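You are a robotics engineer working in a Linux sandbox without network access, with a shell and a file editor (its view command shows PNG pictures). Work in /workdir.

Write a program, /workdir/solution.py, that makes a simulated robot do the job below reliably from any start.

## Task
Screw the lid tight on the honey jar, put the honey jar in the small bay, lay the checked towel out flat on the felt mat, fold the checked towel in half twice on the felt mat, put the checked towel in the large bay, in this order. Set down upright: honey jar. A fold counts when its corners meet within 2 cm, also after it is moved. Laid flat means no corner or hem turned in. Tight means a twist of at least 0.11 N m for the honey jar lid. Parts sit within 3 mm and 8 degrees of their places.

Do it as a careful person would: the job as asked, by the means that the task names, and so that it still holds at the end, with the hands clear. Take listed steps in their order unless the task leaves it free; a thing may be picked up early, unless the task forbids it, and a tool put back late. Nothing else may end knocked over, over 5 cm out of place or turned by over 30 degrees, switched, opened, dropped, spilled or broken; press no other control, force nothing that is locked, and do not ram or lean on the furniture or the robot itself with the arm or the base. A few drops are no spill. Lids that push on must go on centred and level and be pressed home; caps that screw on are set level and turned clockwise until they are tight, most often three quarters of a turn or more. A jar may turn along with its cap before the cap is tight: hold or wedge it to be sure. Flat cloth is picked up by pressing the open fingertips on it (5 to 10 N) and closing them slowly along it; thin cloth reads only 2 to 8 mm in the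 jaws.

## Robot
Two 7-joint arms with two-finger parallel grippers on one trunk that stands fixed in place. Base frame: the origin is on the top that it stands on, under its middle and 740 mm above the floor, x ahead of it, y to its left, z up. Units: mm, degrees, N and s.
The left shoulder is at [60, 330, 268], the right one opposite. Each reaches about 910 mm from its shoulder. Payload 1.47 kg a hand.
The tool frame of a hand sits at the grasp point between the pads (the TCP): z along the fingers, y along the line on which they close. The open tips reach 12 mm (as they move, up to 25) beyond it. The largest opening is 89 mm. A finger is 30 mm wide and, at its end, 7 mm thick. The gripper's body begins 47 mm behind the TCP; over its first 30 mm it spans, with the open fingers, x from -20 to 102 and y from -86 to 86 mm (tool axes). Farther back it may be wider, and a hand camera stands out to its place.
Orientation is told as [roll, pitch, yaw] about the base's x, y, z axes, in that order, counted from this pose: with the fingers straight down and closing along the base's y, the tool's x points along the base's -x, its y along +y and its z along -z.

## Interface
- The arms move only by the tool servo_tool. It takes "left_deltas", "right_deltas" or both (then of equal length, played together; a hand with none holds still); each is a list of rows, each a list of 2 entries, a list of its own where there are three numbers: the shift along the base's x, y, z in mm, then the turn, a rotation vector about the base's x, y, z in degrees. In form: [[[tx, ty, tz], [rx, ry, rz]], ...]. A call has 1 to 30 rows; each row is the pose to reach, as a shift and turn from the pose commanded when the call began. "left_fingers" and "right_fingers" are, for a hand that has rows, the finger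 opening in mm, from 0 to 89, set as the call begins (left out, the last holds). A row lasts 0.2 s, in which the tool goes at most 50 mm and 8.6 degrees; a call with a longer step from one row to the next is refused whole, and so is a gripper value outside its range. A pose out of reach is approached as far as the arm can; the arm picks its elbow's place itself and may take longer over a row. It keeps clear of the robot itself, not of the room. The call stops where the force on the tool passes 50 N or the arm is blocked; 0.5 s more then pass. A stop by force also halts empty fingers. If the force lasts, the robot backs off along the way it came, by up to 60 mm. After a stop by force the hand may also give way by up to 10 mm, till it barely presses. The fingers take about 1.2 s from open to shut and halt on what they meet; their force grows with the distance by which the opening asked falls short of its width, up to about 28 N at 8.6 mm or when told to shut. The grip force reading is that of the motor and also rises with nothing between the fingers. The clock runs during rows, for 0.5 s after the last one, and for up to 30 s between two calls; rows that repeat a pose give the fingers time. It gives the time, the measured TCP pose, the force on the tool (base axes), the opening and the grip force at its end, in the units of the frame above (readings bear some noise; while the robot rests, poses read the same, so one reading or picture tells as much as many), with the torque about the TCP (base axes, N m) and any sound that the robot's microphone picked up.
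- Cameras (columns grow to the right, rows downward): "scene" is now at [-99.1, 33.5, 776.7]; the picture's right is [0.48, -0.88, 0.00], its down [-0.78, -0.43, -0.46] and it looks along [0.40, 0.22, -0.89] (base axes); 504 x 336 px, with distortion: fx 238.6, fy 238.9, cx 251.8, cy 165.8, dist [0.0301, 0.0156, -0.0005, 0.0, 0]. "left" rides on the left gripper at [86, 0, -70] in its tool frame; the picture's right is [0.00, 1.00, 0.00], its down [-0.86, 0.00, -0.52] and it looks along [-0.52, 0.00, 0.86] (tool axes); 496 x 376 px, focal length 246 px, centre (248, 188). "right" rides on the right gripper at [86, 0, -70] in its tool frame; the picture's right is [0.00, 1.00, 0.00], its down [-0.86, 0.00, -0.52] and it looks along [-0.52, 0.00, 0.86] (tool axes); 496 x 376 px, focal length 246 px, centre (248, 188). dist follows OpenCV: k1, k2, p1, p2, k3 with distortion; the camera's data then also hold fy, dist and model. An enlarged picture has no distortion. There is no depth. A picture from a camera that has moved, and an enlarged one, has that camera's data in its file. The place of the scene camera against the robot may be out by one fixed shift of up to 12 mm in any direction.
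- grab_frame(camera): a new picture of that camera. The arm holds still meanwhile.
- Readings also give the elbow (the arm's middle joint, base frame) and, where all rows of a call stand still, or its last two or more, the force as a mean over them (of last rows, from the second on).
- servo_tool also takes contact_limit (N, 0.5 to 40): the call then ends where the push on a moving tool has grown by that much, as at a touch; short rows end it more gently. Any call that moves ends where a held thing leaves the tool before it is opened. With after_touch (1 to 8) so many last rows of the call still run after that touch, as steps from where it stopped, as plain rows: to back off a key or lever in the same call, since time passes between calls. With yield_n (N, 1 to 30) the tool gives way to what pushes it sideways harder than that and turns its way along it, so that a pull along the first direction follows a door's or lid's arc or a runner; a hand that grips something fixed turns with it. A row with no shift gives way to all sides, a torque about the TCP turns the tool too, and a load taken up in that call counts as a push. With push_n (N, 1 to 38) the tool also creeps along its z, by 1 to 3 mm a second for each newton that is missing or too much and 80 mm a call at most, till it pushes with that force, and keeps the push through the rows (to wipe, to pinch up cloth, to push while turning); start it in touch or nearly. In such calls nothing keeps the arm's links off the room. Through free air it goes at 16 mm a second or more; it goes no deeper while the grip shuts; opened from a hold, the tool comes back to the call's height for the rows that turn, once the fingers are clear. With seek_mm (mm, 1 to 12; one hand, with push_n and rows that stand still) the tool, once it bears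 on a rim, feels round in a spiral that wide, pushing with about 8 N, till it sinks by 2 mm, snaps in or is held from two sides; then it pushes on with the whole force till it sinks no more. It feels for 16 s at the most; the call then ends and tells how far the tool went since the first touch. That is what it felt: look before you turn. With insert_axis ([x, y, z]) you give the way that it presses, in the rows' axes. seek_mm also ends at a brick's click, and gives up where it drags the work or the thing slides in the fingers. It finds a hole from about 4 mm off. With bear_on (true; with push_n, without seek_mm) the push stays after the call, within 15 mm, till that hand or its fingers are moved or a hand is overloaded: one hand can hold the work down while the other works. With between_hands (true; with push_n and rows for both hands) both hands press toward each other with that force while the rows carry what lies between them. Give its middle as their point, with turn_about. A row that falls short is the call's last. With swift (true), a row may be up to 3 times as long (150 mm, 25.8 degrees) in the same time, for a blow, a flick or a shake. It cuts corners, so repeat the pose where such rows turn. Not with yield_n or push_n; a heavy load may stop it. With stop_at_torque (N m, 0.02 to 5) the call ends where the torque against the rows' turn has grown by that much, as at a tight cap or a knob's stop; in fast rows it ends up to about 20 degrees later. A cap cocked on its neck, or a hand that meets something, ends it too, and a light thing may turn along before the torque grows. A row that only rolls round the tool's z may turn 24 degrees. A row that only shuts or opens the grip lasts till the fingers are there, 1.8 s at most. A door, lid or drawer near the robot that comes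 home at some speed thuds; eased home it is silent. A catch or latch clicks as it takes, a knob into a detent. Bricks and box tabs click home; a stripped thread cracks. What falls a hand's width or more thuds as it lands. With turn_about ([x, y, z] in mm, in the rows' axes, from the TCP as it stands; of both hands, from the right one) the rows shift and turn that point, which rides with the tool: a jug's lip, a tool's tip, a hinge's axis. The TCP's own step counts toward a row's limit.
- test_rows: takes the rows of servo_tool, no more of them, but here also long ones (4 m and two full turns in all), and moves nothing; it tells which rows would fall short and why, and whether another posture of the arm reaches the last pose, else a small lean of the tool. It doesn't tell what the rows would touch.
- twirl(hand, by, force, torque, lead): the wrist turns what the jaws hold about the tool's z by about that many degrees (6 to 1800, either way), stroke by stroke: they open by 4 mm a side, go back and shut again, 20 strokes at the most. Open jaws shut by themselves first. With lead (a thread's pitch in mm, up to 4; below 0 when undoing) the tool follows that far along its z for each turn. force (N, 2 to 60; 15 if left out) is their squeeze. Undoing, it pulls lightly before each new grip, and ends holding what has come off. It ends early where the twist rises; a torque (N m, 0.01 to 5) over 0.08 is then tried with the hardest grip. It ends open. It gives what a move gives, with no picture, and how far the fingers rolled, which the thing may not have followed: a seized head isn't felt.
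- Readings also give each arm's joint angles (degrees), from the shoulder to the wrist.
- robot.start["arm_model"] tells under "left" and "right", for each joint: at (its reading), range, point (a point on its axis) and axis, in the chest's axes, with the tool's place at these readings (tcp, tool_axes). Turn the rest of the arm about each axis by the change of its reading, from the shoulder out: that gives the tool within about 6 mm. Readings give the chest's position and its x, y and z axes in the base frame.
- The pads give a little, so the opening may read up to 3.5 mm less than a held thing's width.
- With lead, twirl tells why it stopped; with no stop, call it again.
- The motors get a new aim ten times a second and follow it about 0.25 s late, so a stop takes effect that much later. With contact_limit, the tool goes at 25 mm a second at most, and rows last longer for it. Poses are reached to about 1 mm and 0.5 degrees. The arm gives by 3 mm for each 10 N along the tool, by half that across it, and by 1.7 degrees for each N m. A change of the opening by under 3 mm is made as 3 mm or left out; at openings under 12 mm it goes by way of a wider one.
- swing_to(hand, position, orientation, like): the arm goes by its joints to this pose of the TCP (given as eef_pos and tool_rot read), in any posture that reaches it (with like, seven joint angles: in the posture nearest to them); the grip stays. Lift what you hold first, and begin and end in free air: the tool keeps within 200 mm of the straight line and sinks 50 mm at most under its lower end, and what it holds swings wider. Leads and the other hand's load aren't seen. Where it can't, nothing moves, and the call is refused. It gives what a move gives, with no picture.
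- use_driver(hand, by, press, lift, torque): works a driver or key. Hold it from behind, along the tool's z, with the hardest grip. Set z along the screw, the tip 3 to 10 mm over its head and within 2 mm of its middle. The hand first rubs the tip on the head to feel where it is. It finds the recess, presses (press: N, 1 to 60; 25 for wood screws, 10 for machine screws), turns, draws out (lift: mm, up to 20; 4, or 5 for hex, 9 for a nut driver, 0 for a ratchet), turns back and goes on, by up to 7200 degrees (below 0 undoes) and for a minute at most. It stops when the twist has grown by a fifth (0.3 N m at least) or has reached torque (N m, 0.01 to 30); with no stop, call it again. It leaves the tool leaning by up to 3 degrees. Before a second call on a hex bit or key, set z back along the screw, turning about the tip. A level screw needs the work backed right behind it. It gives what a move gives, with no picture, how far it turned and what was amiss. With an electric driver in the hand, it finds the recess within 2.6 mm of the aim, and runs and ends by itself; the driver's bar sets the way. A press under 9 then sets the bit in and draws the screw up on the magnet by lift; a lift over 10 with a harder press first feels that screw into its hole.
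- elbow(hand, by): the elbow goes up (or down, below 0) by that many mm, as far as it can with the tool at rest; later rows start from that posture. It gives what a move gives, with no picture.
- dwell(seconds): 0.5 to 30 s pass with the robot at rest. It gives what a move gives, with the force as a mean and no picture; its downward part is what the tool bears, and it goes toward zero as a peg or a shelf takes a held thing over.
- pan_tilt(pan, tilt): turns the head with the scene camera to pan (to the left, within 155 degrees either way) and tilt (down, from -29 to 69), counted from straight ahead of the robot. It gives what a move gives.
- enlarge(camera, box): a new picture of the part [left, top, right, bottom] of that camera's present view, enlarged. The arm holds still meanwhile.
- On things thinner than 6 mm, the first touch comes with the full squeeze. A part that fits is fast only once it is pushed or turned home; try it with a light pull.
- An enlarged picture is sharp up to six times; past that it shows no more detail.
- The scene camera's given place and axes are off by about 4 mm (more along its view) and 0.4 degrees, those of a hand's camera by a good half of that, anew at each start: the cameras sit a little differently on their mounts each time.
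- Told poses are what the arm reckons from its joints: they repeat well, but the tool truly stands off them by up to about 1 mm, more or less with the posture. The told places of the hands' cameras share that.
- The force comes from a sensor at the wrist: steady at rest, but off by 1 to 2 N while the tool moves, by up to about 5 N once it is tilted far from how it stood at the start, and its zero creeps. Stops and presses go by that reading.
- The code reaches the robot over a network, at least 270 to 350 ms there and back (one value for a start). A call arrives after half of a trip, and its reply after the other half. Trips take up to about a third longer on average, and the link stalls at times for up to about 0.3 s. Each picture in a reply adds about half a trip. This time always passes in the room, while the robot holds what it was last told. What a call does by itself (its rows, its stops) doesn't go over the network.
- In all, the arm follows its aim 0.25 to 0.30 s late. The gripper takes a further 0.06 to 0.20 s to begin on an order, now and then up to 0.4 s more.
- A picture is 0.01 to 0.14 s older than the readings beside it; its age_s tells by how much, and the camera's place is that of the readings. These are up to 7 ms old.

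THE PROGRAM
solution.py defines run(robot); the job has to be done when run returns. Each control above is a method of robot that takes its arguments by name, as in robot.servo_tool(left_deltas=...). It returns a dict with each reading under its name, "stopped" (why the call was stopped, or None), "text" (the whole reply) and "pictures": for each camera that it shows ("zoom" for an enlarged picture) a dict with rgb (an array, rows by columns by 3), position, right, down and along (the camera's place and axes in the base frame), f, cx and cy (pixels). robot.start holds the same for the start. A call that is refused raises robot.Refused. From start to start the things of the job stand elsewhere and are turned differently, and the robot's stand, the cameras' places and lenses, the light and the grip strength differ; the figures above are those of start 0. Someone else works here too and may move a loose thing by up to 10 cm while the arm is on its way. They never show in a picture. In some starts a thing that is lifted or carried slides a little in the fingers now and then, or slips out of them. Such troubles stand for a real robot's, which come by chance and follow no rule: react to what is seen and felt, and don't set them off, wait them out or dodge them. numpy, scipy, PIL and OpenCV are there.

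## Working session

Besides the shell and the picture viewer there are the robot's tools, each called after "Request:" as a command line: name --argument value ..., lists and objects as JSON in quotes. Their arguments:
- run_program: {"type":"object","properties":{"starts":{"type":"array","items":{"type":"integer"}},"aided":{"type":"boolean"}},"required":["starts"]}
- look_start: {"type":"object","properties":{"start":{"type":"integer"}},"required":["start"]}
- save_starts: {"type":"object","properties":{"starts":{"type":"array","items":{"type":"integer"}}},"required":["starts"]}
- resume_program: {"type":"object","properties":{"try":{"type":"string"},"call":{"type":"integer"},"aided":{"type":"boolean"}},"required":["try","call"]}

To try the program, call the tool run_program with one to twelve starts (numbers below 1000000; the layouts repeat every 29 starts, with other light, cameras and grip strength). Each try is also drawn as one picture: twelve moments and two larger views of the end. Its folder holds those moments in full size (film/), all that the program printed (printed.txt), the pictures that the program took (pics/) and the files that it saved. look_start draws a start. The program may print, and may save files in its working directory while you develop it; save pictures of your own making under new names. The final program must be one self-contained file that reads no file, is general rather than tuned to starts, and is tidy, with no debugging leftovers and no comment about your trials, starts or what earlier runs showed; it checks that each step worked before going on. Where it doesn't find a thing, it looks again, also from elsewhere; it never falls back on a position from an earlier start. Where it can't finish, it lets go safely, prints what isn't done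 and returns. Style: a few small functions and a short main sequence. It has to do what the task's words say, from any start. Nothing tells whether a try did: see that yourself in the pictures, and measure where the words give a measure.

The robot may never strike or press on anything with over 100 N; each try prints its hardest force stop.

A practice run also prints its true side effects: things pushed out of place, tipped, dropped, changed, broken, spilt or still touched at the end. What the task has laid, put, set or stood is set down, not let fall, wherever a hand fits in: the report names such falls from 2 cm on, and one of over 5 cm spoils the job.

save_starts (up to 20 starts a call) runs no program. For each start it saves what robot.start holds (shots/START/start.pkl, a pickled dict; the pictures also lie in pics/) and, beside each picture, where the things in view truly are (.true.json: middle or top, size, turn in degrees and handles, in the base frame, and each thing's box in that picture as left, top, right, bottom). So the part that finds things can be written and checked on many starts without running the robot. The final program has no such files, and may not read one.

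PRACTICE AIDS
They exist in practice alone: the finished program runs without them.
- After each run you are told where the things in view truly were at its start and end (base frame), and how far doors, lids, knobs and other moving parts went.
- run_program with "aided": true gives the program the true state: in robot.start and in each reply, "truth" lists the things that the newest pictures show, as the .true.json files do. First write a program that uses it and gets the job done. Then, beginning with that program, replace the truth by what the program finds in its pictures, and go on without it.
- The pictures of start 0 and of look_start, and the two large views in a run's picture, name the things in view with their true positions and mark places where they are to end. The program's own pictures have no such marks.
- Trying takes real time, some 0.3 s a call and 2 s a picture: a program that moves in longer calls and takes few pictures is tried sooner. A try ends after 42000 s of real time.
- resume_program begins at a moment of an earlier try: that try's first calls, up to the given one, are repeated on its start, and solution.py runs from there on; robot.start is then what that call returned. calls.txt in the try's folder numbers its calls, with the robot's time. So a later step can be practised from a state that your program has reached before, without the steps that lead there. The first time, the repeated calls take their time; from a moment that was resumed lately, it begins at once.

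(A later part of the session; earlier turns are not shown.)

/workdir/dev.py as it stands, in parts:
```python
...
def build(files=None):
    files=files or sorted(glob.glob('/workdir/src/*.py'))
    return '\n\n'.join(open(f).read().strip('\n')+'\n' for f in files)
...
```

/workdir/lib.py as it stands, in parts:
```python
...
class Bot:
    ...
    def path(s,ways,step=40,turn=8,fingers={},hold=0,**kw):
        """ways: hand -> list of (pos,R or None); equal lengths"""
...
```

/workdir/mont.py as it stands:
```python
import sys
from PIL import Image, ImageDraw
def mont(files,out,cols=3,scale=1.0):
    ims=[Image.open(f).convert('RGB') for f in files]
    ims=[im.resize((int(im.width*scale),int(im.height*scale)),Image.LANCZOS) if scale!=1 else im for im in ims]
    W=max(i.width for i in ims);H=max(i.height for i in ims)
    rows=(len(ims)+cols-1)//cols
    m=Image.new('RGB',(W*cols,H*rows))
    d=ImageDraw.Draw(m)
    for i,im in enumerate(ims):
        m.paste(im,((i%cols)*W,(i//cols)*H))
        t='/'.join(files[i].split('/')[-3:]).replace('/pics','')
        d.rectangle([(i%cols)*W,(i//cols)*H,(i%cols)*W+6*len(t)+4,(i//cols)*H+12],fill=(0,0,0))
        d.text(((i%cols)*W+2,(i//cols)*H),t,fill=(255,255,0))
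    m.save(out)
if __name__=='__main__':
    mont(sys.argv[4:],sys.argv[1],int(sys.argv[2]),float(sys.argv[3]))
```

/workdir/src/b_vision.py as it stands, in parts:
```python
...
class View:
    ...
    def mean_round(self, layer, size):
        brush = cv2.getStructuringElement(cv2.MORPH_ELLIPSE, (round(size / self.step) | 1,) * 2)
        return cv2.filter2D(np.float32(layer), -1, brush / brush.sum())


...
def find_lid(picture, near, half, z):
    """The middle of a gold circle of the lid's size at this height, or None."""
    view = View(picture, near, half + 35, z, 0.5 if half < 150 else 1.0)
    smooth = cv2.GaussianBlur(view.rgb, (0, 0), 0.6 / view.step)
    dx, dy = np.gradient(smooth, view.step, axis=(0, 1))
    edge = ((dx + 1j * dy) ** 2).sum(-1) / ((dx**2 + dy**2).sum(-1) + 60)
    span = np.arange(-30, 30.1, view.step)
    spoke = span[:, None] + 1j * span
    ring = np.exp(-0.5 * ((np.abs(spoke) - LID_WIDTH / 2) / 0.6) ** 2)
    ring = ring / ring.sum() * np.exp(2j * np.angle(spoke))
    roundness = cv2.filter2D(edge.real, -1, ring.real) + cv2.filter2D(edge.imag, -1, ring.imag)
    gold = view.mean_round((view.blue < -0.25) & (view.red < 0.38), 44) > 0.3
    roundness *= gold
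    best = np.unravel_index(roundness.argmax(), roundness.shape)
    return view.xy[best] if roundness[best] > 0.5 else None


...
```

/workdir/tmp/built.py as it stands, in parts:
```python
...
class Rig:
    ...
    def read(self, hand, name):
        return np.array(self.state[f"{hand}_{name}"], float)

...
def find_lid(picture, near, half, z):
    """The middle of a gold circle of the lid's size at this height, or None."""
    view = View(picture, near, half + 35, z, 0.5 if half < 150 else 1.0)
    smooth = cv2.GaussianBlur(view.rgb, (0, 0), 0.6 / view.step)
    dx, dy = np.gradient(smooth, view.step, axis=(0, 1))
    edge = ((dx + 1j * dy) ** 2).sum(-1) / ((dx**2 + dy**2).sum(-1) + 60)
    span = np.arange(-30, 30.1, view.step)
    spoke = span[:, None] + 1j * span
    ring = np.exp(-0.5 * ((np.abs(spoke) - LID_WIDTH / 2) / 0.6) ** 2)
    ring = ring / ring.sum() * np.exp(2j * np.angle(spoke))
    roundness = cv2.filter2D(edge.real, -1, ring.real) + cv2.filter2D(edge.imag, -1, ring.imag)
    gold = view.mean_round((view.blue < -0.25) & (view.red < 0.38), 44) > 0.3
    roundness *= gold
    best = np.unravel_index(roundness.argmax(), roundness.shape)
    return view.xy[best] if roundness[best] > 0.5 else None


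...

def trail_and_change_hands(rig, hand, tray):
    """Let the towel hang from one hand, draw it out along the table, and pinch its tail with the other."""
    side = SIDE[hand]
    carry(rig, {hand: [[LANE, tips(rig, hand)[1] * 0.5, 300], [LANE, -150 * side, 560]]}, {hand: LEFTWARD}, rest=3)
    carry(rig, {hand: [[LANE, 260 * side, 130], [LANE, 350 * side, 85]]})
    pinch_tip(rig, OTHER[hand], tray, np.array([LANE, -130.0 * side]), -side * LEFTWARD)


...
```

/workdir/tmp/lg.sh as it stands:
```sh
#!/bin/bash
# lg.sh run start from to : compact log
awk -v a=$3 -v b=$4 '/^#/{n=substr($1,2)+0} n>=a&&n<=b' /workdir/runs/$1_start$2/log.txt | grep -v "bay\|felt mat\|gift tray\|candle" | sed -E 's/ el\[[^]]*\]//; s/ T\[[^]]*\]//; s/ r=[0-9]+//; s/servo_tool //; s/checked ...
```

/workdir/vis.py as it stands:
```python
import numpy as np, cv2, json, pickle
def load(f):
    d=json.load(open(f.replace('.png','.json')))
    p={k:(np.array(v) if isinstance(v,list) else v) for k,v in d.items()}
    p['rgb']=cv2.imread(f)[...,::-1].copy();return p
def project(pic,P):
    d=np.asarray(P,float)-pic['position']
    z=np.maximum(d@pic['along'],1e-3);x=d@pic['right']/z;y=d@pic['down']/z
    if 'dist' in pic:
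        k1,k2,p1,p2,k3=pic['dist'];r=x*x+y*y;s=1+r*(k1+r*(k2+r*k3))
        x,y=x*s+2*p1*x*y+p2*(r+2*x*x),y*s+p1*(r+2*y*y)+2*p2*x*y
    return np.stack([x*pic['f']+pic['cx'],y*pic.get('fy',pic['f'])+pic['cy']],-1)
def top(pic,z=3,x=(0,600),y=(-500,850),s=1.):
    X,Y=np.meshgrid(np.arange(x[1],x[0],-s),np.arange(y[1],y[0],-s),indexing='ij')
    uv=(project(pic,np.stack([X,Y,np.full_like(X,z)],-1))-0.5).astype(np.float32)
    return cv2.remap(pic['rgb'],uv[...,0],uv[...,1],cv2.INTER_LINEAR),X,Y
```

```bash
cd /workdir; ls runs/016_start22/my/*.png | xargs -n1 basename | tr '\n' ' '; tmp/lg.sh 016 22 1 157 | grep -v "swing_to\|withdraw\|travel<\|grab_frame" | sed -E 's/ j7=-?[0-9]+//g; s/ t=[0-9.]+//; s/\.[0-9]([] ])/\1/g' | cut -c1-250
```

```text
002_left.png 011_right.png 023_right.png 035_right.png 045_scene.png 048_scene.png 049_left.png 051_left.png 062_left.png 078_left.png 080_left.png 089_right.png 101_right.png 114_scene.png 115_left.png 116_right.png 118_left.png 129_left.png 131_left.png 139_scene.png 149_right.png 157_scene.png 
#4 pinch<pinch_corner left=40  l [445. 467 68] [ 0 0 -83] F[-0 0 0] w=40.0/0 
#5 pinch<pinch_corner   l [445 467 29] [ 0 0 -83] F[0. 0 0] w=40.0/0  * [[473,487,4],[529,34,3],[211,8,15],[232,437,4]] open=0.84 top=29 
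#6 pinch<pinch_corner push_n=7 left=40  l [445 467 28] [ 0 0 -83] F[-2 -0 8] w=40.3/1  * [[474,487,4],[529,34,3],[211,8,15],[232,437,4]] open=0.84 top=29 
#7 pinch<pinch_corner push_n=7 left=0  l [445 467 29. ] [ 0 0 -83] F[-1 0. 6] w=3.1/3  * [[457,486,4],[530,36,3],[211,8,15],[232,437,4]] open=0.83 top=28 
#8 pinch<pinch_corner left=0  l [445 467 29. ] [ 0 0 -83] F[-1 0. 6] w=3.1/3 
#9 pinch<pinch_corner   l [444 467 33] [ 0 0 -83] F[-0 0 0. ] w=3.1/3  * [[458,484,6],[530,36,3],[211,8,15],[232,437,4]] open=0.83 top=28 
#13 pinch<pinch_corner right=28  r [502 46 68] [ 0 0 94] F[-0 0. -0] w=28.0/0 
#14 pinch<pinch_corner   r [504. 46 30. ] [ 0 0 93] F[ 0. -0 2] w=28.0/0  * [[458,484,6],[530,36,4],[211,8,15],[232,437,4]] open=0.83 top=28 
#15 pinch<pinch_corner push_n=7 right=28  r [504 46 29] [ 0 0 94] F[-1 -2. 7] w=28.3/0  * [[458,484,6],[530,36,3],[211,8,15],[232,437,4]] open=0.83 top=28 
#16 pinch<pinch_corner push_n=7 right=0  r [503 47 29] [ 0 0 94] F[-2 -0 8. ] w=0.0/17  * [[458,484,6],[528,36,4],[212,8,14],[232,437,4]] open=0.83 top=28 
#17 pinch<pinch_corner right=0  r [503 47 29] [ 0 0 94] F[-2 -0 7] w=0.0/17 
#18 pinch<pinch_corner   r [503 46 33. ] [ 0 0 93] F[ 0. 0. -0] w=0.0/18  ! stopped in row 1 (right hand): the held thing left the tool  * [[458,484,6],[531,37,3],[212,8,14],[232,437,4]] open=0.83 top=28 
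#19 pinch_corner<run right=28  r [503 46 33. ] [ 0 0 93] F[-0 0. -0] w=28.0/0 
#25 pinch<pinch_corner right=36  r [503. 46. 69.] [ 0 0 97] F[-0 0 -0] w=35.3/0 
#26 pinch<pinch_corner   r [503 47 29] [ 0 0 97] F[-0 -0 1] w=35.6/0  * [[458,484,6],[532,37,4],[212,8,14],[232,437,4]] open=0.84 top=28 
#27 pinch<pinch_corner push_n=7 right=36  r [503 47 29] [ 0 0 97] F[-0 -1. 7. ] w=35.6/0  * [[458,484,6],[533,37,3],[212,8,14],[232,437,4]] open=0.84 top=28 
#28 pinch<pinch_corner push_n=7 right=0  r [503 48 29] [ 0 0 97] F[-1 0. 7. ] w=2.8/2  * [[460,483,5],[526,40,4],[223,1,8],[232,437,4]] open=0.82 top=28 
#29 pinch<pinch_corner right=0  r [503 48 29] [ 0 0 97] F[-1 0 6] w=2.8/2 
#30 pinch<pinch_corner   r [502 46 32] [ 0 0 97] F[-0 0 0. ] w=0.0/18  * [[460,483,6],[530,45,4],[221,1,9],[232,437,4]] open=0.82 top=28 
#31 pinch_corner<run right=36  r [502 46 32] [ 0 0 97] F[-0 0 -0] w=36.1/0  * [[460,483,6],[541,42,1],[221,1,9],[232,437,4]] open=0.83 top=28 
#37 pinch<pinch_corner right=44  r [506 46 69] [ 0 0 105] F[ 0. 0 -0] w=43.7/0 
#38 pinch<pinch_corner   r [506. 47 28] [ 0 0 105] F[0 1 0] w=43.7/0 
#39 pinch<pinch_corner push_n=7 right=44  r [506 47 28] [ 0 0 105] F[-1 -0 8] w=44.5/1 
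#40 pinch<pinch_corner push_n=7 right=0  r [507 48 29] [ 0 0 105] F[1 1 6] w=2.5/20  * [[460,483,5],[525,38,4],[236,-3,8],[232,437,4]] open=0.82 top=26 
#41 pinch<pinch_corner right=0  r [507 48 29] [ 0 0 105] F[1 1 6] w=2.5/21 
#42 pinch<pinch_corner   r [505 47 31] [ 0 0 105] F[-0 1 0. ] w=2.5/20  * [[460,483,5],[523,38,4],[235,-2,9],[232,437,4]] open=0.82 top=27 
#43 carry<edge   l [331. 430 324] [ -4 -1 -90] F[-0 0 -0] w=3.1/3  r [330 19 324] [ 0 0 90] F[ 0 0 -0] w=2.5/20  * [[334,444,283],[341,8,286],[340,-1,22],[353,443,38]] open=0.13 top=315 
#44 stretch<run contact_limit=2  l [331 439 324] [ -4 -1 -90] F[-0 -0 -0] w=3.1/3  r [330 11 324] [ 0 0 90] F[ 0 1. -0] w=2.5/20  * [[338,449,287],[342,0,286],[330,-4,21],[349,443,29]] open=0 top=314 >>> span 427.8121992913829 
#46 carry<edge   l [222 442 316] [-18 -12 -88] F[-0 -0 -0] w=2.8/3  r [215. 12 314. ] [ 0 0 90] F[ 0 0 -0] w=2.5/20  * [[221,445,277],[226,1,276],[238,1,12],[256,444,27]] open=0.11 top=308 
#47 carry<edge   l [491 437. 54] [ 0 0 -90] F[-0 0 -0] w=2.8/3  r [491 12 54] [ 0 0 90] F[-0 0 0. ] w=2.5/20  * [[502,446,18],[501,1,15],[215,-7,8],[243,430,4]] open=0.88 top=44 
#50 carry<edge   l [494 438 29] [ 0 0 -90] F[-0 -0 0] w=2.8/3  r [494 13. 30. ] [ 0 0 90] F[-0 0 0] w=2.5/20  * [[510,448,4],[511,1,4],[217,-7,8],[243,430,4]] open=0.89 top=19 
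#52 unpinch<run push_n=4  l [494 438 29. ] [ 0 0 -90] F[-2 -0 4] w=3.1/3  r [494 13 29] [ 0 0 90] F[-1 0. 3] w=2.5/19 
#53 unpinch<run push_n=4 left=40 right=28  l [494 438 28] [ 0 0 -90] F[-1 -0 4] w=40.0/0  r [496 12 30] [ 0 0 90] F[0 0. 3] w=28.3/0  * [[528,448,4],[524,1,4],[217,-7,8],[243,430,4]] open=0.93 top=19 
#54 unpinch<run push_n=4  l [513 438 28] [ 0 0 -90] F[-2 0 3] w=40.9/1  r [508 13 30. ] [ 0 0 90] F[-1 0 2] w=28.8/0  * [[539,445,2],[537,2,3],[217,-7,8],[243,430,4]] open=0.95 top=19 
#55 unpinch<run   l [513 438 66] [ 0 0 -90] F[-0 0 -0] w=40.0/0  r [508 12 68] [ 0 0 90] F[ 0 0 -0] w=28.3/0  * [[540,444,4],[538,3,1],[217,-7,8],[243,430,4]] open=0.95 top=19 
#64 drag<run left=0  l [244 440 70] [ -1 -6 -143] F[-0 0 -0] w=0.0/10 
#65 drag<run   l [244 440 30] [ 0 -6 -144] F[-0 0 0] w=0.0/16  * [[540,444,4],[538,3,1],[217,-7,8],[240,429,4]] open=0.95 top=19 
#67 drag<run right=0  r [221 1 69] [ 0 0 -113] F[ 0 0 -0] w=36.7/1 
#68 drag<run   r [221 1 29] [ 0 0 -113] F[0 0 0] w=0.0/17  * [[540,444,4],[538,3,1],[217,-7,4],[239,429,4]] open=0.95 top=19 
#69 drag<run push_n=4 left=0 right=0  l [245 440 30. ] [ 0 -6 -144] F[-0 0 0] w=0.0/16  r [221 1 29] [ 0 0 -113] F[-0 -0 2] w=0.0/17  * [[540,444,4],[538,3,1],[217,-7,4],[240,429,4]] open=0.95 top=19 
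#70 drag<run push_n=4  l [207 439 32] [ 0 -14 -144] F[-0 0 0] w=0.0/17  r [206 11 29] [ 0 0 -113] F[ 1 -0 3] w=0.0/17  * [[512,459,7],[527,4,4],[202,3,3],[208,426,4]] open=0.99 top=13 
#71 drag<run   l [206 439 72] [ 0 -14 -144] F[-0 0 -0] w=0.0/16  r [205 11 67] [ 0 0 -113] F[ 0. 0 -0] w=0.0/17  * [[513,459,7],[527,4,4],[204,-1,9],[209,425,4]] open=0.99 top=12 
#82 pinch<pinch_corner left=40  l [481. 446. 68] [ 0 0 -91] F[-0 0 0] w=39.5/0 
#83 pinch<pinch_corner   l [481 446 29] [ 0 0 -91] F[-0 0. 0] w=39.5/0  * [[513,459,4],[527,4,4],[204,-1,9],[209,425,4]] open=0.99 top=12 
#84 pinch<pinch_corner push_n=7 left=40  l [482 446 28] [ 0 0 -91] F[-3 -0 8] w=40.0/1  * [[514,459,4],[527,4,4],[204,-1,9],[209,425,4]] open=0.99 top=12 
#85 pinch<pinch_corner push_n=7 left=0  l [483 446 28] [ 0 0 -91] F[-2 0 6] w=2.5/21  * [[497,459,4],[527,4,4],[205,-1,9],[226,435,4]] open=0.97 top=19 
#86 pinch<pinch_corner left=0  l [483 446 28] [ 0 0 -91] F[-2 0. 6] w=2.5/21 
#87 pinch<pinch_corner   l [481 445 33] [ 0 0 -91] F[-0 0. 0. ] w=2.5/22  * [[499,459,6],[527,4,4],[205,-1,9],[226,435,4]] open=0.97 top=24 
#91 pinch<pinch_corner right=28  r [502. 14 68] [ 0 0 93] F[ 0 0 -0] w=28.0/0 
#92 pinch<pinch_corner   r [502 14 30] [ 0 0 93] F[0 0 1] w=28.3/0  * [[499,459,6],[528,4,4],[205,-1,9],[226,435,4]] open=0.96 top=24 
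#93 pinch<pinch_corner push_n=7 right=28  r [502 14 29] [ 0 0 93] F[-0 -0 7] w=28.3/0  * [[499,459,6],[528,4,3],[205,-1,9],[226,435,4]] open=0.96 top=24 
#94 pinch<pinch_corner push_n=7 right=0  r [501 15. 29] [ 0 0 94] F[-2 -0 6] w=0.0/2  * [[499,459,6],[527,5,4],[206,-2,8],[226,435,4]] open=0.96 top=24 
#95 pinch<pinch_corner right=0  r [501 15. 29] [ 0 0 94] F[-2 -0 7] w=0.0/1 
#96 pinch<pinch_corner   r [501 13 33] [ 0 0 94] F[ 0 0 -0] w=0.0/0  ! stopped in row 1 (right hand): the held thing left the tool  * [[499,459,6],[529,6,4],[206,-2,8],[226,435,4]] open=0.96 top=24 
#97 pinch_corner<run right=28  r [501 13 33] [ 0 0 94] F[ 0 0 -0] w=28.0/0 
#103 pinch<pinch_corner right=36  r [500. 14 68] [ 0 0 97] F[ 0 0 -0] w=35.6/0 
#104 pinch<pinch_corner   r [500 15 29] [ 0 0 97] F[0 0 1] w=36.1/0  * [[499,459,6],[530,6,4],[206,-2,8],[226,435,4]] open=0.96 top=24 
#105 pinch<pinch_corner push_n=7 right=36  r [500 15 29] [ 0 0 97] F[-1 -1 7] w=36.1/0  * [[499,459,6],[530,6,3],[206,-2,8],[226,435,4]] open=0.96 top=24 
#106 pinch<pinch_corner push_n=7 right=0  r [500 17 29] [ 0 0 97] F[-1 1 7] w=2.8/6  * [[499,458,6],[515,5,4],[223,-9,7],[226,435,4]] open=0.93 top=24 
#107 pinch<pinch_corner right=0  r [500 17 29] [ 0 0 97] F[-1 1 7. ] w=2.8/6 
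#108 pinch<pinch_corner   r [499 15 32] [ 0 0 97] F[-0 2 -0] w=2.8/5  * [[499,458,6],[517,7,4],[223,-9,7],[226,435,4]] open=0.93 top=24 
#109 carry<edge   l [399 432 324] [ 0 0 -90] F[-0 0 -0] w=2.5/22  r [400 16 325. ] [ 0 0 90] F[-0 0 -0] w=2.8/5  * [[405,446,284],[413,8,288],[432,-2,25],[442,427,51]] open=0.13 top=315 
#110 stretch<run contact_limit=2  l [399 440 323] [ 0 0 -90] F[-0 -1 0. ] w=2.5/21  r [399 10 325] [ 0 0 90] F[ 0. 2 -0] w=2.8/5  * [[407,453,283],[413,2,288],[393,-4,22],[416,432,44]] open=0.11 top=314 >>> span 430.7030929621898 
#111 carry<edge   l [589 439. 105] [ 0 0 -90] F[-0 -0 0] w=2.5/21  r [591 10 104] [ 0 0 90] F[ 0. 1. -0] w=2.8/5  * [[595,450,65],[603,2,67],[592,-4,-198],[611,432,-174]] open=0.11 top=96 
#112 carry<edge   l [265. 438 74] [ 0 0 -90] F[-0 -1. 0] w=2.5/21  r [265 10 74] [ 0 0 90] F[ 0 1 -0] w=2.8/6  * [[276,451,36],[277,2,37],[528,-7,4],[506,432,15]] open=0.82 top=65 
#113 carry<edge   l [345 439 123] [ 0 0 -90] F[-0 -0 0] w=2.5/21  r [344 11 124] [ 0 0 90] F[ 0 1 -0] w=2.8/5  * [[353,452,83],[356,3,86],[528,-7,5],[506,432,15]] open=0.62 top=114 
#117 carry<run   l [458 420 32] [ 0 0 -90] F[-0 -0 4] w=2.5/21  r [490 5 31] [ 0 0 90] F[0 0 1] w=2.8/5  * [[459,420,5],[508,-4,5],[529,-7,4],[501,428,15]] open=0.49 top=30 
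#119 unpinch<run push_n=3  l [458 420. 33] [ 0 0 -90] F[0 0 2] w=2.5/21  r [490 5 30] [ 0 0 90] F[-0 -0 4] w=2.8/5 
#120 unpinch<run push_n=3 left=40 right=28  l [457 419 29] [ 0 0 -90] F[-0 0 0] w=39.5/0  r [491 5 31] [ 0 0 90] F[0 0 3. ] w=27.7/0  * [[459,416,5],[520,-4,5],[529,-7,4],[502,428,15]] open=0 top=34 
#121 unpinch<run push_n=3  l [477. 419 29] [ 0 0 -90] F[-2 0 3] w=40.0/1  r [503 5 31] [ 0 0 90] F[-1 0 2] w=28.0/0  * [[477,414,5],[533,-4,5],[531,-8,4],[507,428,16]] open=0.48 top=33 
#122 unpinch<run   l [476 420 68] [ 0 0 -90] F[-0 0 0] w=39.5/0  r [504 4 69] [ 0 0 90] F[ 0. 0 -0] w=28.0/0  * [[478,425,5],[534,-2,7],[533,-7,4],[507,428,10]] open=0.49 top=33 
#132 pinch<pinch_corner left=40  l [519 22 69] [ 0 0 177] F[-0 0 0] w=40.0/0 
#133 pinch<pinch_corner   l [519 23 31] [ 0 0 178] F[-0 0 0] w=40.0/0  * [[478,425,5],[535,-3,7],[534,-7,4],[507,428,10]] open=0.49 top=33 
#134 pinch<pinch_corner push_n=7 left=40  l [520 23 29] [ 0 0 178] F[-4. 2. 9] w=40.3/0  * [[478,425,5],[535,-3,5],[534,-7,4],[507,428,10]] open=0.49 top=33 
#135 pinch<pinch_corner push_n=7 left=0  l [521 23 30] [ 0 0 178] F[-1 1 6] w=2.8/5  * [[478,423,6],[534,5,5],[534,-6,4],[508,427,6]] open=0.47 top=27 
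#136 pinch<pinch_corner left=0  l [521 23 30] [ 0 0 178] F[-2. 1 6] w=2.8/5 
#137 pinch<pinch_corner   l [519 23 33] [ 0 0 178] F[-0 0 0] w=2.8/4  * [[478,423,6],[533,7,7],[535,-7,4],[508,427,6]] open=0.48 top=28 
#138 carry<run   l [519 23 59] [ 0 0 178] F[-0 0 0] w=2.8/5  * [[479,421,8],[533,15,19],[536,-7,5],[509,427,6]] open=0.48 top=47 
#140 carry<run   l [519 23 30] [ 0 0 178] F[-0 0 1] w=2.8/4  * [[479,421,7],[533,7,5],[535,-8,4],[510,427,6]] open=0.48 top=28 
#141 unpinch<run push_n=3  l [519 23 30] [ 0 0 178] F[-0 0 2] w=2.8/4 
#142 unpinch<run push_n=3 left=40  l [519 23 29] [ 0 0 178] F[-0 0 2] w=39.5/0  * [[480,421,7],[533,-10,5],[535,-8,4],[510,427,6]] open=0.48 top=27 
#143 unpinch<run push_n=3  l [519 4 29] [ 0 0 178] F[-0 1. 1] w=40.0/1  * [[480,420,6],[530,-25,3],[535,-9,4],[505,429,15]] open=0.49 top=27 
#144 unpinch<run   l [519 3 69] [ 0 0 178] F[-0 0 0] w=40.0/0  * [[481,420,6],[530,-23,4],[535,-9,4],[505,429,15]] open=0.49 top=27 
#150 pinch<pinch_corner right=40  r [384 17. 71] [ 0 0 -178] F[-0 0 -0] w=40.0/0 
#151 pinch<pinch_corner   r [384 18 30] [ 0 0 -178] F[0 0 0] w=40.3/0 
#152 pinch<pinch_corner push_n=7 right=40  r [385. 19 29] [ 0 0 -178] F[-1 -1 8] w=40.9/1 
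#153 pinch<pinch_corner push_n=7 right=0  r [385 18 30] [ 0 0 -178] F[ 0 -1 7. ] w=8.1/20  * [[476,414,5],[525,-27,3],[537,-12,4],[500,424,15]] open=0.47 top=27 
#154 pinch<pinch_corner right=0  r [385 19. 30] [ 0 0 -178] F[ 0 -0 6] w=8.1/21 
#155 pinch<pinch_corner   r [384 18 35] [ 0 0 -178] F[-1. 0 3] w=3.9/12  * [[475,413,5],[517,-29,2],[533,-15,4],[499,423,15]] open=0.47 top=28 
#156 carry<run   r [384 18 59] [ 0 0 -178] F[ 0. 0 -0] w=2.5/21  * [[473,410,5],[505,-33,1],[530,-18,4],[497,420,15]] open=0.47 top=50 
```

```bash
cd /workdir; python3 mont.py tmp/m.png 4 0.9 runs/016_start22/my/{045,048,049,051,062,078,114,115,116,118,129,157}*.png
```

```text
(no output)
```

View /workdir/tmp/m.png

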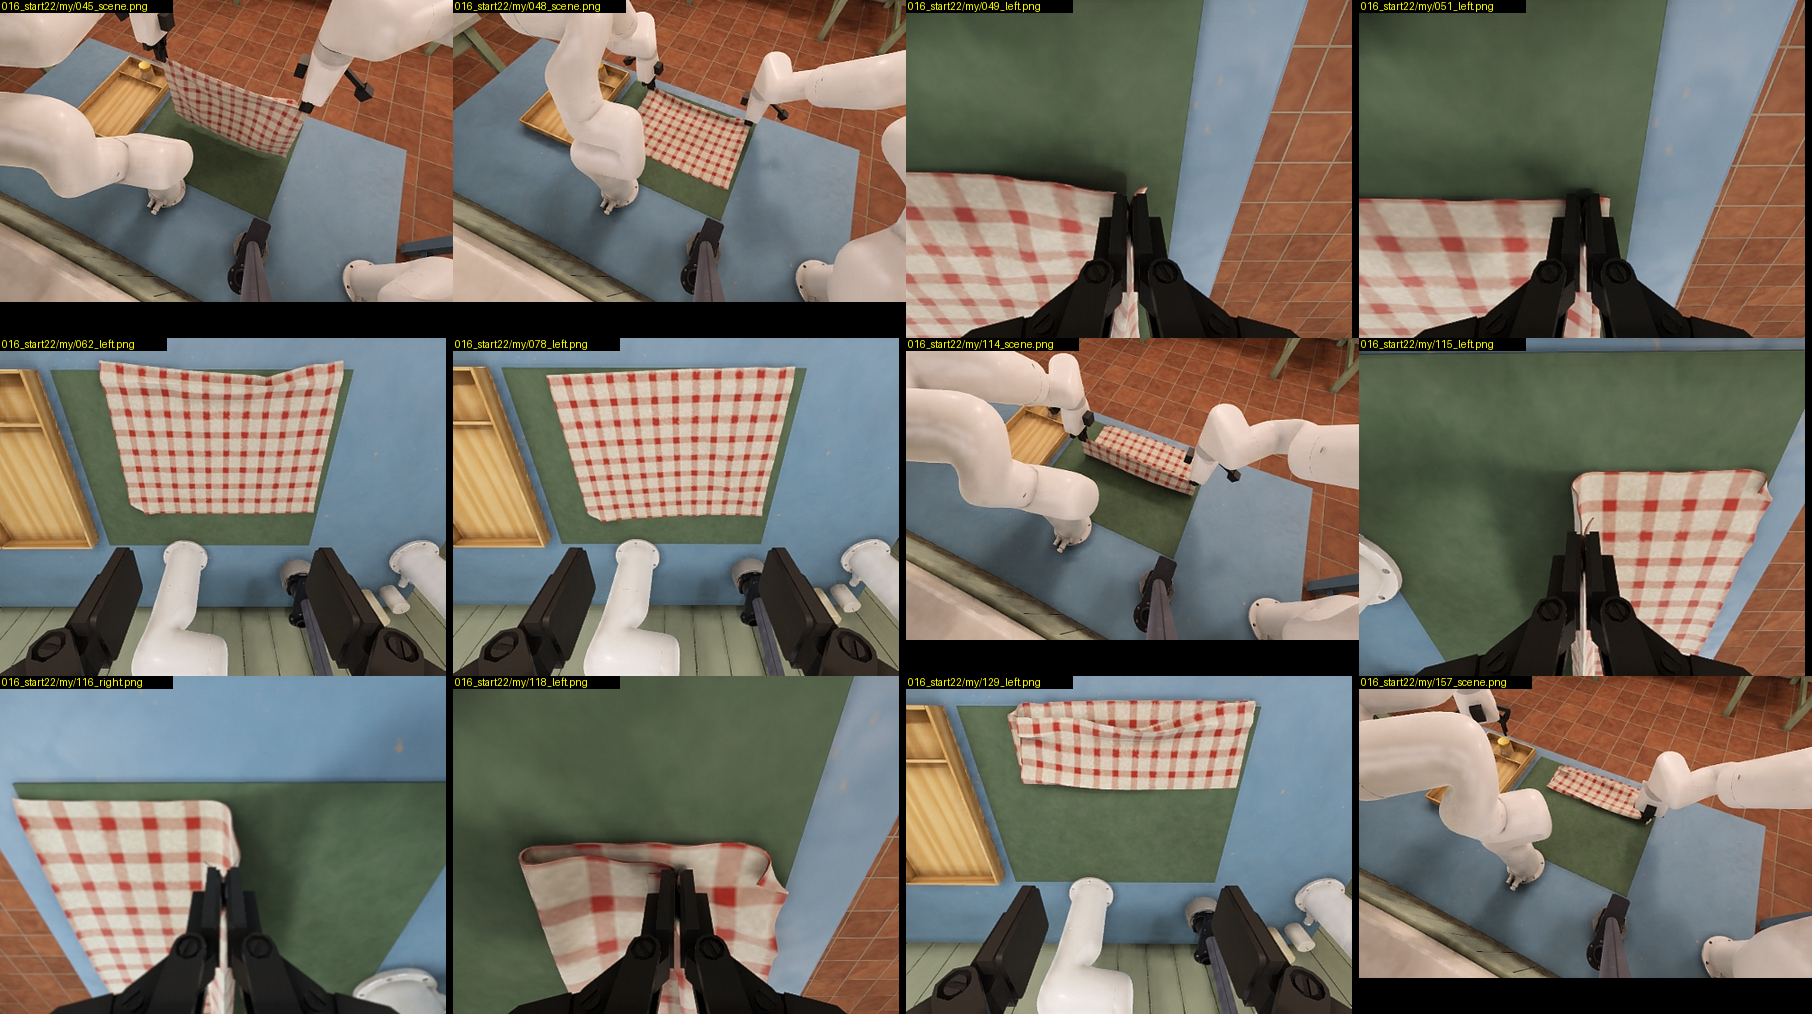

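```bash
cd /workdir; tmp/lg.sh 017 14 8 13 | cut -c1-220; tmp/lg.sh 017 4 8 13 | cut -c1-220; tmp/lg.sh 017 1 28 32 | cut -c1-260; for s in 1 2 7 12 13 15 17 18; do echo "-- $s: twist calls $(grep -c stop_at_torque runs/017_start$s/log.txt)"; tmp/lg.sh 017 $s 1 60 | grep "lower<seat_lid\|seek_mm" | sed -E 's/ j7=-?[0-9]+//; s/ t=[0-9.]+//' | cut -c1-330; done; python3 mont.py tmp/m.png 3 0.8 runs/017_start14/my/*right.png
```

```text
#8 t=18.2 grab_frame look<search camera=right 
#9 t=21.7 swing_to travel<look   r [ 266.3 -175.2 139.4] [ 0 0 -143] F[ 0.2 -0.1 0. ] w=88.8/0.1 j7=0 
#10 t=21.7 grab_frame look<locate camera=right 
#11 t=25.2 grasp<make_room right=72  r [ 264.8 -164.4 99.4] [ 0 0 -143] F[ 0. -0.1 0. ] w=72.0/0.0 j7=1 
#12 t=28.2 lower<grasp contact_limit=6  r [ 263.2 -165. 46.5] [ 0 0 -143] F[-0.1 0.1 0.2] w=72.0/0.0 j7=1 
#13 t=30.3 grasp<make_room right=0  r [ 263.6 -165. 46. ] [ 0 0 -143] F[ 0.1 0. -0.1] w=0.0/20.3 j7=1 >>> TROUBLE the jar is not in the right hand ['close_jar','put_lid_on','make_room','grasp','check_holds'] 

#8 t=16.1 grab_frame look<search camera=right 
#9 t=20.3 swing_to travel<look   r [ 178.5 -200.9 140.7] [ 0 -15 -132] F[-0.2 0.1 0. ] w=88.7/0.1 j7=0 
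#10 t=20.3 grab_frame look<locate camera=right 
#11 t=22.8 grasp<make_room right=72  r [ 177. -200.6 101. ] [ 0 -14 -132] F[-0.2 -0.1 0.4] w=72.1/0.1 j7=0  * honey jar [171,-292,31] yaw=18 tilt=0 
#12 t=25.7 lower<grasp contact_limit=6  r [ 176.3 -200.6 49.5] [ 0 -14 -132] F[-0.3 -0.2 0.2] w=72.1/0.2 j7=0 
#13 t=27.8 grasp<make_room right=0  r [ 176.4 -200.5 49.5] [ 0 -14 -133] F[-0.2 -0.2 0.1] w=0.0/17.4 j7=0 >>> TROUBLE the jar is not in the right hand ['close_jar','put_lid_on','make_room','grasp','check_holds'] 

#28 t=57.0 run_lid_down<close_jar push_n=4 right=0  r [ 462.8 -221. 80.7] [ 0 0 -10] F[-2.4 -0.3 4.8] w=48.3/27.3 j7=-154 
#29 t=59.8 run_lid_down<close_jar push_n=4  r [ 463. -220.5 79.2] [ 0 0 -150] F[-1.1 -0.2 3.5] w=48.3/26.8 j7=-16  * honey jar [463,-220,31] yaw=18 tilt=0  * honey jar lid [463,-220,60] yaw=58 tilt=0 
#30 t=62.6 run_lid_down<close_jar push_n=4  r [ 463.5 -221.8 77.5] [ 0 0 70] F[-0.5 -0.4 5. ] w=48.3/26.6 j7=123  * honey jar [463,-222,31] yaw=-2 tilt=0  * honey jar lid [463,-222,58] yaw=-81 tilt=0 
#31 t=64.2 run_lid_down<close_jar   r [ 462.6 -220.7 86.2] [ 0 0 70] F[ 0.1 -0.2 -2.3] w=48.3/26.6 j7=124  * honey jar [462,-221,40] yaw=-2 tilt=0  * honey jar lid [462,-221,67] yaw=-81 tilt=0 
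#32 t=66.3 close_jar<run   r [ 349.7 -208.9 147.7] [ 0 0 70] F[-0.1 -0.1 -0.3] w=29.0/0.9 j7=135  ! stopped in row 7 (right hand): the held thing left the tool  * honey jar [385,-214,31] yaw=-4 tilt=0  * honey jar lid [385,-214,58] yaw=-83 tilt=0 >>> TROUBLE s
-- 1: twist calls 0
#18 lower<seat_lid contact_limit=2.5  r [ 458.6 -221.1 88.5] [ 0 0 -166] F[0.1 0.1 0. ] w=47.9/27.0  * honey jar lid [458,-220,68] yaw=-163 tilt=5 
#19 seat_lid<put_lid_on push_n=6 seek_mm=7 insert_axis=[0,0,-1] right=0  r [ 458.6 -221.3 80.4] [ 0 0 -166] F[0.5 0.5 0.9] w=47.9/26.3  ! the right tool went since the first touch: [-0.7,-0.5,-5.1]  ! stopped in row 3 (right hand): it sank and bears again,or is held from two sides  * honey jar [460,-220,33] yaw=25 tilt=4  * hone
-- 2: twist calls 3
#29 lower<seat_lid contact_limit=2.5  r [ 318.2 -355.1 88.1] [ 0 0 -164] F[ 0.2 -0.2 0.3] w=47.9/26.5  * honey jar lid [316,-355,68] yaw=127 tilt=10 
#30 seat_lid<put_lid_on push_n=6 seek_mm=7 insert_axis=[0,0,-1] right=0  r [ 318.1 -358.7 78.6] [ 0 0 -163] F[0.7 0.6 1.1] w=47.6/27.3  ! the right tool went since the first touch: [-0.9,-3.8,-5.2]  ! stopped in row 3 (right hand): it sank and bears again,or is held from two sides  * honey jar [317,-358,32] yaw=-79 tilt=2  * hon
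-- 7: twist calls 3
#18 lower<seat_lid contact_limit=2.5  r [ 369.4 -209.2 84.9] [ 0 -22 -146] F[0.2 0.2 0.3] w=48.0/26.2  * honey jar [367,-211,31] yaw=-61 tilt=0  * honey jar lid [367,-211,61] yaw=34 tilt=0 
-- 12: twist calls 5
#18 lower<seat_lid contact_limit=2.5  r [ 394.8 -279.1 92.4] [ 0 -29 -130] F[ 0. -0.1 -0.2] w=48.0/25.9  * honey jar lid [393,-281,70] yaw=-92 tilt=3 
#19 seat_lid<put_lid_on push_n=6 seek_mm=7 insert_axis=[0,0,-1] right=0  r [ 391.4 -278.9 83.6] [ 1 -29 -129] F[-0.1 0.2 0.6] w=48.0/26.1  ! the right tool went since the first touch: [-3.6,0.7,-5.8]  ! stopped in row 3 (right hand): it sank and bears again,or is held from two sides  * honey jar [389,-279,32] yaw=-117 tilt=3  * 
-- 13: twist calls 2
#18 lower<seat_lid contact_limit=2.5  r [ 427.5 -223.7 83. ] [ 0 -13 -161] F[0.2 0.1 0.4] w=48.4/26.9  * honey jar lid [424,-225,61] yaw=169 tilt=0 
-- 15: twist calls 5
#29 lower<seat_lid contact_limit=2.5  r [ 387.5 -298.7 84.5] [ 0 0 -158] F[ 0.8 -0.1 -0.1] w=48.3/22.7  * honey jar [385,-301,31] yaw=-149 tilt=0  * honey jar lid [387,-299,65] yaw=-169 tilt=12 
#30 seat_lid<put_lid_on push_n=6 seek_mm=7 insert_axis=[0,0,-1] right=0  r [ 391.1 -297.3 74.2] [ 0 -1 -159] F[-1.5 2.4 5.4] w=48.3/20.8  ! the right tool went since the first touch: [3.6,1.1,-7.5]  * honey jar [391,-298,31] yaw=-149 tilt=0  * honey jar lid [391,-298,61] yaw=-167 tilt=0 
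-- 17: twist calls 3
#18 lower<seat_lid contact_limit=2.5  r [ 342.1 -205.5 89.7] [ 0 -15 -168] F[-0.1 0.1 0.3] w=48.8/27.4  * honey jar lid [343,-205,67] yaw=-128 tilt=4 
#19 seat_lid<put_lid_on push_n=6 seek_mm=7 insert_axis=[0,0,-1] right=0  r [ 344.6 -205.9 82.9] [ 0 -14 -168] F[-0.3 0.3 0.3] w=48.0/26.1  ! the right tool went since the first touch: [2.0,-1.0,-5.1]  ! stopped in row 3 (right hand): it sank and bears again,or is held from two sides  * honey jar [346,-206,31] yaw=159 tilt=1  * h
-- 18: twist calls 4
#18 lower<seat_lid contact_limit=2.5  r [ 452.9 -186.1 88.4] [ 0 -8 -157] F[ 0.8 -0.3 -0.3] w=48.4/26.5  * honey jar lid [452,-187,68] yaw=90 tilt=11 
#19 seat_lid<put_lid_on push_n=6 seek_mm=7 insert_axis=[0,0,-1] right=0  r [ 448.8 -189.4 79.1] [ 1 -8 -158] F[0.6 0.2 0.6] w=48.4/26.2  ! the right tool went since the first touch: [-4.6,-3.6,-5.6]  ! stopped in row 3 (right hand): it sank and bears again,or is held from two sides  * honey jar [448,-190,31] yaw=123 tilt=0  * ho
```

View /workdir/tmp/m.png

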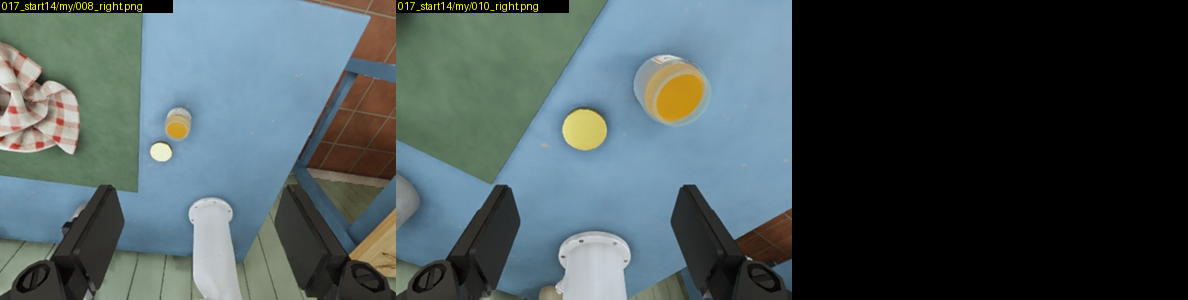

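```bash
cd /workdir; python3 - <<'E'
p='src/b_vision.py';s=open(p).read()
s=s.replace('''    gold = view.mean_round((view.blue < -0.25) & (view.red < 0.38), 44) > 0.3
    roundness *= gold
''','''    roundness *= view.mean_round((view.red > -0.1) & (view.red < 0.3), 40) > 0.75
''')
open(p,'w').write(s)
E
cat > tmp/t7.py <<'E'
import sys;sys.path.insert(0,'/workdir')
import vis,glob,numpy as np,cv2,dev,os,time
os.chdir('/workdir/tmp');M=dev.load();os.chdir('/workdir')
for d in sorted(glob.glob(sys.argv[1])):
    out=[]
    for f in sorted(glob.glob(d+'/my/*[lr][ei][fg]*.png')):
        p=vis.load(f)
        if not set(p['who'])&{'locate','stow_jar'} and not('right' in f and 'search' in p['who']):continue
        if 'honey jar lid' not in p['truth']:continue
        l=np.array(p['truth']['honey jar lid']['centre'])+[0,0,6]
        far=p['position'][2]>350;near,half=((310,-220),290) if far else (l[:2]+[15,-10],110)
        o=f.split('/')[-1][:3]+('F' if far else 'c')
        for z in(12,65.5 if l[2]<69 else 70):
            r=M.find_lid(p,near,half,z);want=abs(z-l[2])<10
            o+=('|-' if not want else '|MISS') if r is None else ('|%.0f'%np.linalg.norm(r-l[:2]) if want else '|FALSE')
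        out.append(o)
    print(d[5:],*out)
E
python3 tmp/t7.py 'runs/01[57]_*'; for s in 3 5 8 6 16; do echo "-- $s"; tmp/lg.sh 015 $s 60 125 | grep "carry<trail\|push_n=7 .*=0 \|TROUBLE" | sed -E 's/ j7=-?[0-9]+//; s/ t=[0-9.]+//; s/\.[0-9]([] ])/\1/g; s/ F\[[^]]*\]//; s/trail_and_change_hands//; s/pinch<pinch_tip push_n=7//' | cut -c1-190; done
```

```text
015_start0 008F|4|FALSE 010c|1|FALSE 023c|3|- 025F|1|FALSE 027c|3|FALSE 029c|3|FALSE
015_start1 008F|3|FALSE 010c|1|- 023c|-|1 056c|-|4
015_start16 008F|2|FALSE 010F|2|FALSE 012c|0|- 025c|-|4 063c|-|2 076c|-|2
015_start2 008F|5|FALSE 010F|5|FALSE 012F|6|FALSE 014F|6|FALSE
015_start22 008F|2|FALSE 010F|2|FALSE 012c|2|- 023c|3|- 036c|-|1 071c|-|0 084c|-|1
015_start3 008F|4|FALSE 010F|3|FALSE 012c|1|- 025c|-|4 100c|-|1 113c|-|1
015_start4 008F|2|FALSE 010F|1|FALSE 012F|2|FALSE 014F|0|FALSE
015_start5 008F|3|FALSE 010c|3|FALSE 021c|3|- 034c|-|3 070c|-|2 083c|-|2
015_start6 008F|2|FALSE 010c|3|- 023c|-|2 054c|-|3 067c|-|2
015_start7 008F|1|FALSE 010c|2|-
015_start8 008F|1|FALSE 010F|1|FALSE 012c|MISS|- 023c|0|FALSE 036c|-|1 069c|-|2 082c|-|2
015_start9 008F|1|FALSE 010F|0|FALSE 012F|1|FALSE 014F|1|FALSE
017_start0 008F|4|FALSE 010c|1|FALSE
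017_start1 008F|3|FALSE 010c|2|- 024c|-|1
017_start12 008F|3|FALSE 010c|3|- 024c|-|3 059c|-|1 072c|-|2
017_start13 008F|3|FALSE 010c|5|- 023c|-|3 052c|-|2 065c|-|1
017_start14 008F|0|FALSE 010c|2|-
017_start15 008F|2|FALSE 010c|MISS|- 021c|2|- 035c|-|2 070c|-|3 083c|-|3
017_start17 008F|6|FALSE 010c|4|- 024c|-|2 055c|-|2 068c|-|4
017_start18 008F|3|FALSE 010c|3|- 024c|-|1 057c|-|2 070c|-|0
017_start2 008F|5|FALSE 010c|MISS|- 021c|4|- 035c|-|3 066c|-|6 079c|-|5
017_start4 008F|2|FALSE 010c|MISS|-
017_start7 008F|1|FALSE 010c|2|- 023c|-|2 054c|-|1 067c|-|2
017_start9 008F|1|FALSE 010c|MISS|-
-- 3
#121  left=0  l [262. 127 28] [ 0 0 -154] w=2.8/21  * [[234,113,9],[281,251,4],[437,284,4],[399,149,22]] open=0.24 top=74 
#123 carry<   l [ 314 -139 588] [ 14 -24 -93] w=2.8/21  * [[317,-177,585],[362,-151,182],[335,-31,74],[283,-111,307]] open=0.11 top=594 
#124 carry<   l [319 350 108] [ 0 0 -90] w=2.8/22  * [[319,317,91],[380,46,4],[311,-7,4],[280,170,25]] open=0 top=111 
-- 5
#91  left=0  l [463 201 29] [ 0 0 158] w=0.0/22  * [[257,125,4],[292,246,4],[416,311,23],[487,185,4]] open=0.27 top=73 
#100  left=0  l [461 199. 30] [ 0 0 154] w=0.0/19  * [[257,125,4],[292,246,4],[416,310,23],[482,172,4]] open=0.28 top=75 
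#109  left=0  l [454 191 30] [ -1 0 148] w=1.7/27  * [[257,125,4],[292,246,4],[416,313,20],[481,167,4]] open=0.28 top=74 
#111 carry<   l [ 314 -139 587] [-14 24 87] w=1.7/27  * [[313,-138,258],[387,-109,155],[276,-135,254],[266,-125,446]] open=0.12 top=565 
#112 carry<   l [320 349 109] [ 0 0 90] w=1.7/27  * [[333,120,4],[369,65,4],[274,95,4],[279,311,4]] open=0.29 top=91 
#122 grab_frame look<locate_tip camera=right >>> TROUBLE no corner of the towel was found ['spread','hold_diagonal','','pinch_tip','locate_tip'] 
-- 8
#90  left=0  l [132 92 29] [ 0 0 -177] w=3.6/10  * [[108,91,9],[193,174,4],[348,160,12],[348,46,4]] open=0.25 top=73 
#92 carry<   l [ 314 -140 587] [ 14 -24 -93] w=3.6/11  * [[317,-171,580],[333,-103,351],[315,-148,194],[358,-144,304]] open=0.07 top=588 
#93 carry<   l [319 350 108] [ 0 0 -90] w=3.6/11  * [[319,325,89],[309,247,5],[275,49,7],[355,214,4]] open=0.25 top=115 
#103 grab_frame look<locate_tip camera=right >>> TROUBLE no corner of the towel was found ['spread','hold_diagonal','','pinch_tip','locate_tip'] 
-- 6
#75  left=0  l [268 103 29] [ 1 0 -143] w=3.3/6  * [[243,83,12],[272,225,4],[409,278,4],[403,172,4]] open=0.21 top=77 
#77 carry<   l [ 314 -140. 588. ] [ 14 -24 -93] w=3.0/6  * [[317,-175,586],[360,-43,184],[291,-87,64],[303,-173,300]] open=0.09 top=586 
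#78 carry<   l [319 349 109] [ 0 0 -90] w=3.3/6  * [[320,319,92],[370,75,5],[308,-58,6],[347,140,30]] open=0.34 top=103 
#86  right=0  r [300 -29 29] [ 0 0 -76] w=2.2/10  * [[320,318,92],[364,70,5],[305,-48,17],[348,140,28]] open=0.33 top=104 
#94 carry<   r [314 140 588] [ 14 24 -87] w=2.2/10  * [[295,171,46],[333,209,290],[318,126,572],[350,57,172]] open=0 top=574 
#95 carry<   r [ 319 -350. 108] [ 0 0 -90] w=2.2/10  * [[280,157,12],[297,-180,1],[320,-371,98],[327,-49,4]] open=0.36 top=98 
#103  left=0  l [277 128 30] [ 0 0 77] w=4.1/27  * [[280,146,21],[297,-180,1],[321,-370,99],[327,-49,4]] open=0.35 top=99 
#121  right=0  r [530 -80 28] [ 0 0 166] w=1.1/1  * [[343,265,105],[562,-77,1],[377,-262,23],[503,114,4]] open=0.46 top=106 
-- 16
#84  left=0  l [123 95 29] [ 0 0 44] w=10.9/25  * [[111,78,13],[138,210,4],[267,272,4],[229,126,25]] open=0 top=77 
#86 carry<   l [ 314 -140 588] [-14 24 87] w=10.9/25  * [[318,-159,594],[295,-192,144],[284,-95,33],[380,-146,289]] open=0.09 top=594 
#87 carry<   l [319 350. 109. ] [ 0 0 90] w=10.9/26  * [[324,335,110],[368,37,4],[287,-82,4],[386,81,4]] open=0.39 top=110 
#95  right=0  r [260 -85. 30] [ 0 0 -88] w=7.3/23  * [[324,334,110],[366,32,4],[277,-88,3],[386,81,4]] open=0.36 top=110 
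#103 carry<   r [313 139 588] [ 14 24 -87] w=2.6/13  * [[320,221,110],[280,130,445],[330,148,548],[329,141,174]] open=0.06 top=582 
#104 carry<   r [ 319 -350 109] [ 0 0 -90] w=2.6/12  * [[251,117,15],[274,-254,4],[315,-361,66],[318,-19,4]] open=0.31 top=99 
#112  left=0  l [248 88 29] [-1 0 86] w=4.0/6  * [[251,112,19],[274,-254,4],[316,-361,66],[318,-19,4]] open=0 top=100 
```

```bash
cd /workdir; cat > tmp/t8.py <<'E'
import sys;sys.path.insert(0,'/workdir')
import vis,glob,numpy as np,cv2,dev,os,time
os.chdir('/workdir/tmp');src=dev.build().replace("return view.xy[best] if roundness[best] > 0.5 else None","return view.xy[best],roundness[best],view")
import types;M=types.ModuleType('m');exec(src,M.__dict__);os.chdir('/workdir')
rows={}
for f in sorted(glob.glob('runs/01[57]_*/my/*[lr][ei][fg]*.png')):
    p=vis.load(f)
    if not set(p['who'])&{'locate','stow_jar'} and not('right' in f and 'search' in p['who']):continue
    if 'honey jar lid' not in p['truth']:continue
    l=np.array(p['truth']['honey jar lid']['centre'])+[0,0,6];j=np.array(p['truth']['honey jar']['centre'])
    far=p['position'][2]>350;near,half=((310,-220),290) if far else (l[:2]+[15,-10],110)
    for z in(12,65.5 if l[2]<69 else 70):
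        r,sc,v=M.find_lid(p,near,half,z);true=abs(z-l[2])<10 and np.linalg.norm(r-l[:2])<10
        m=np.linalg.norm(v.xy-r,axis=-1)<20
        if sc>0.4:rows.setdefault((far,z>20,true),[]).append([sc,np.median(v.red[m]),np.median(v.blue[m]),np.linalg.norm(r-j[:2])/100,np.linalg.norm(r-l[:2])/100])
np.set_printoptions(precision=2)
for k,v in sorted(rows.items()):
    v=np.array(v);print('far,onjar,true',k,len(v),v.min(0),np.median(v,0),v.max(0))
E
python3 tmp/t8.py
```

```text
far,onjar,true (np.False_, False, np.False_) 19 [ 0.4  -0.02 -0.87  0.01  0.01] [ 0.42  0.12 -0.51  0.04  0.04] [ 0.46  0.21 -0.29  0.39  0.36]
far,onjar,true (np.False_, False, np.True_) 24 [ 0.89  0.02 -0.86  0.84  0.01] [ 0.92  0.13 -0.7   1.44  0.02] [ 0.95  0.21 -0.37  2.68  0.05]
far,onjar,true (np.False_, True, np.False_) 13 [ 0.4   0.1  -0.84  0.04  0.26] [ 0.5   0.17 -0.65  0.21  0.87] [ 0.57  0.24 -0.38  2.39  1.21]
far,onjar,true (np.False_, True, np.True_) 42 [ 0.66 -0.04 -0.85  0.    0.  ] [ 0.87  0.08 -0.61  0.02  0.02] [ 0.91  0.2  -0.21  0.06  0.06]
far,onjar,true (np.True_, False, np.True_) 38 [ 0.75  0.02 -0.9   0.87  0.  ] [ 0.86  0.12 -0.66  1.82  0.02] [ 0.93  0.22 -0.09  2.68  0.06]
far,onjar,true (np.True_, True, np.False_) 38 [ 0.55  0.02 -1.45  0.02  0.13] [ 0.69  0.13 -0.63  0.84  0.52] [ 0.78  0.29 -0.04  2.58  2.79]
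```

```bash
cd /workdir; python3 - <<'E'
import vis,cv2,numpy as np
ims=[]
for f,k in [('015_start22/my/157_left',3),('015_start22/my/199_left',3),('016_start22/my/062_left',3),('016_start22/my/078_left',3),('016_start22/my/115_left',3),('016_start22/my/118_left',3),('015_start22/my/199_left',2),('016_start22/my/078_left',2),('016_start22/my/116_right',2),('016_start22/my/131_left',2)]:
    p=vis.load('runs/'+f+'.png');c=np.array(p['truth']['checked towel']['own_corners'][k]);uv=vis.project(p,c)
    r=int(60*246/np.linalg.norm(c-p['position']))
    im=cv2.getRectSubPix(p['rgb'],(2*r,2*r),tuple(map(float,uv)));im=cv2.resize(im,(340,340),interpolation=cv2.INTER_CUBIC)[...,::-1].copy()
    cv2.circle(im,(170,170),3,(255,0,0),-1);cv2.putText(im,f[4:],(2,12),0,0.45,(0,255,255));ims.append(im)
cv2.imwrite('tmp/m.png',np.vstack([np.hstack(ims[:5]),np.hstack(ims[5:])]))
E
```

```text
(no output)
```

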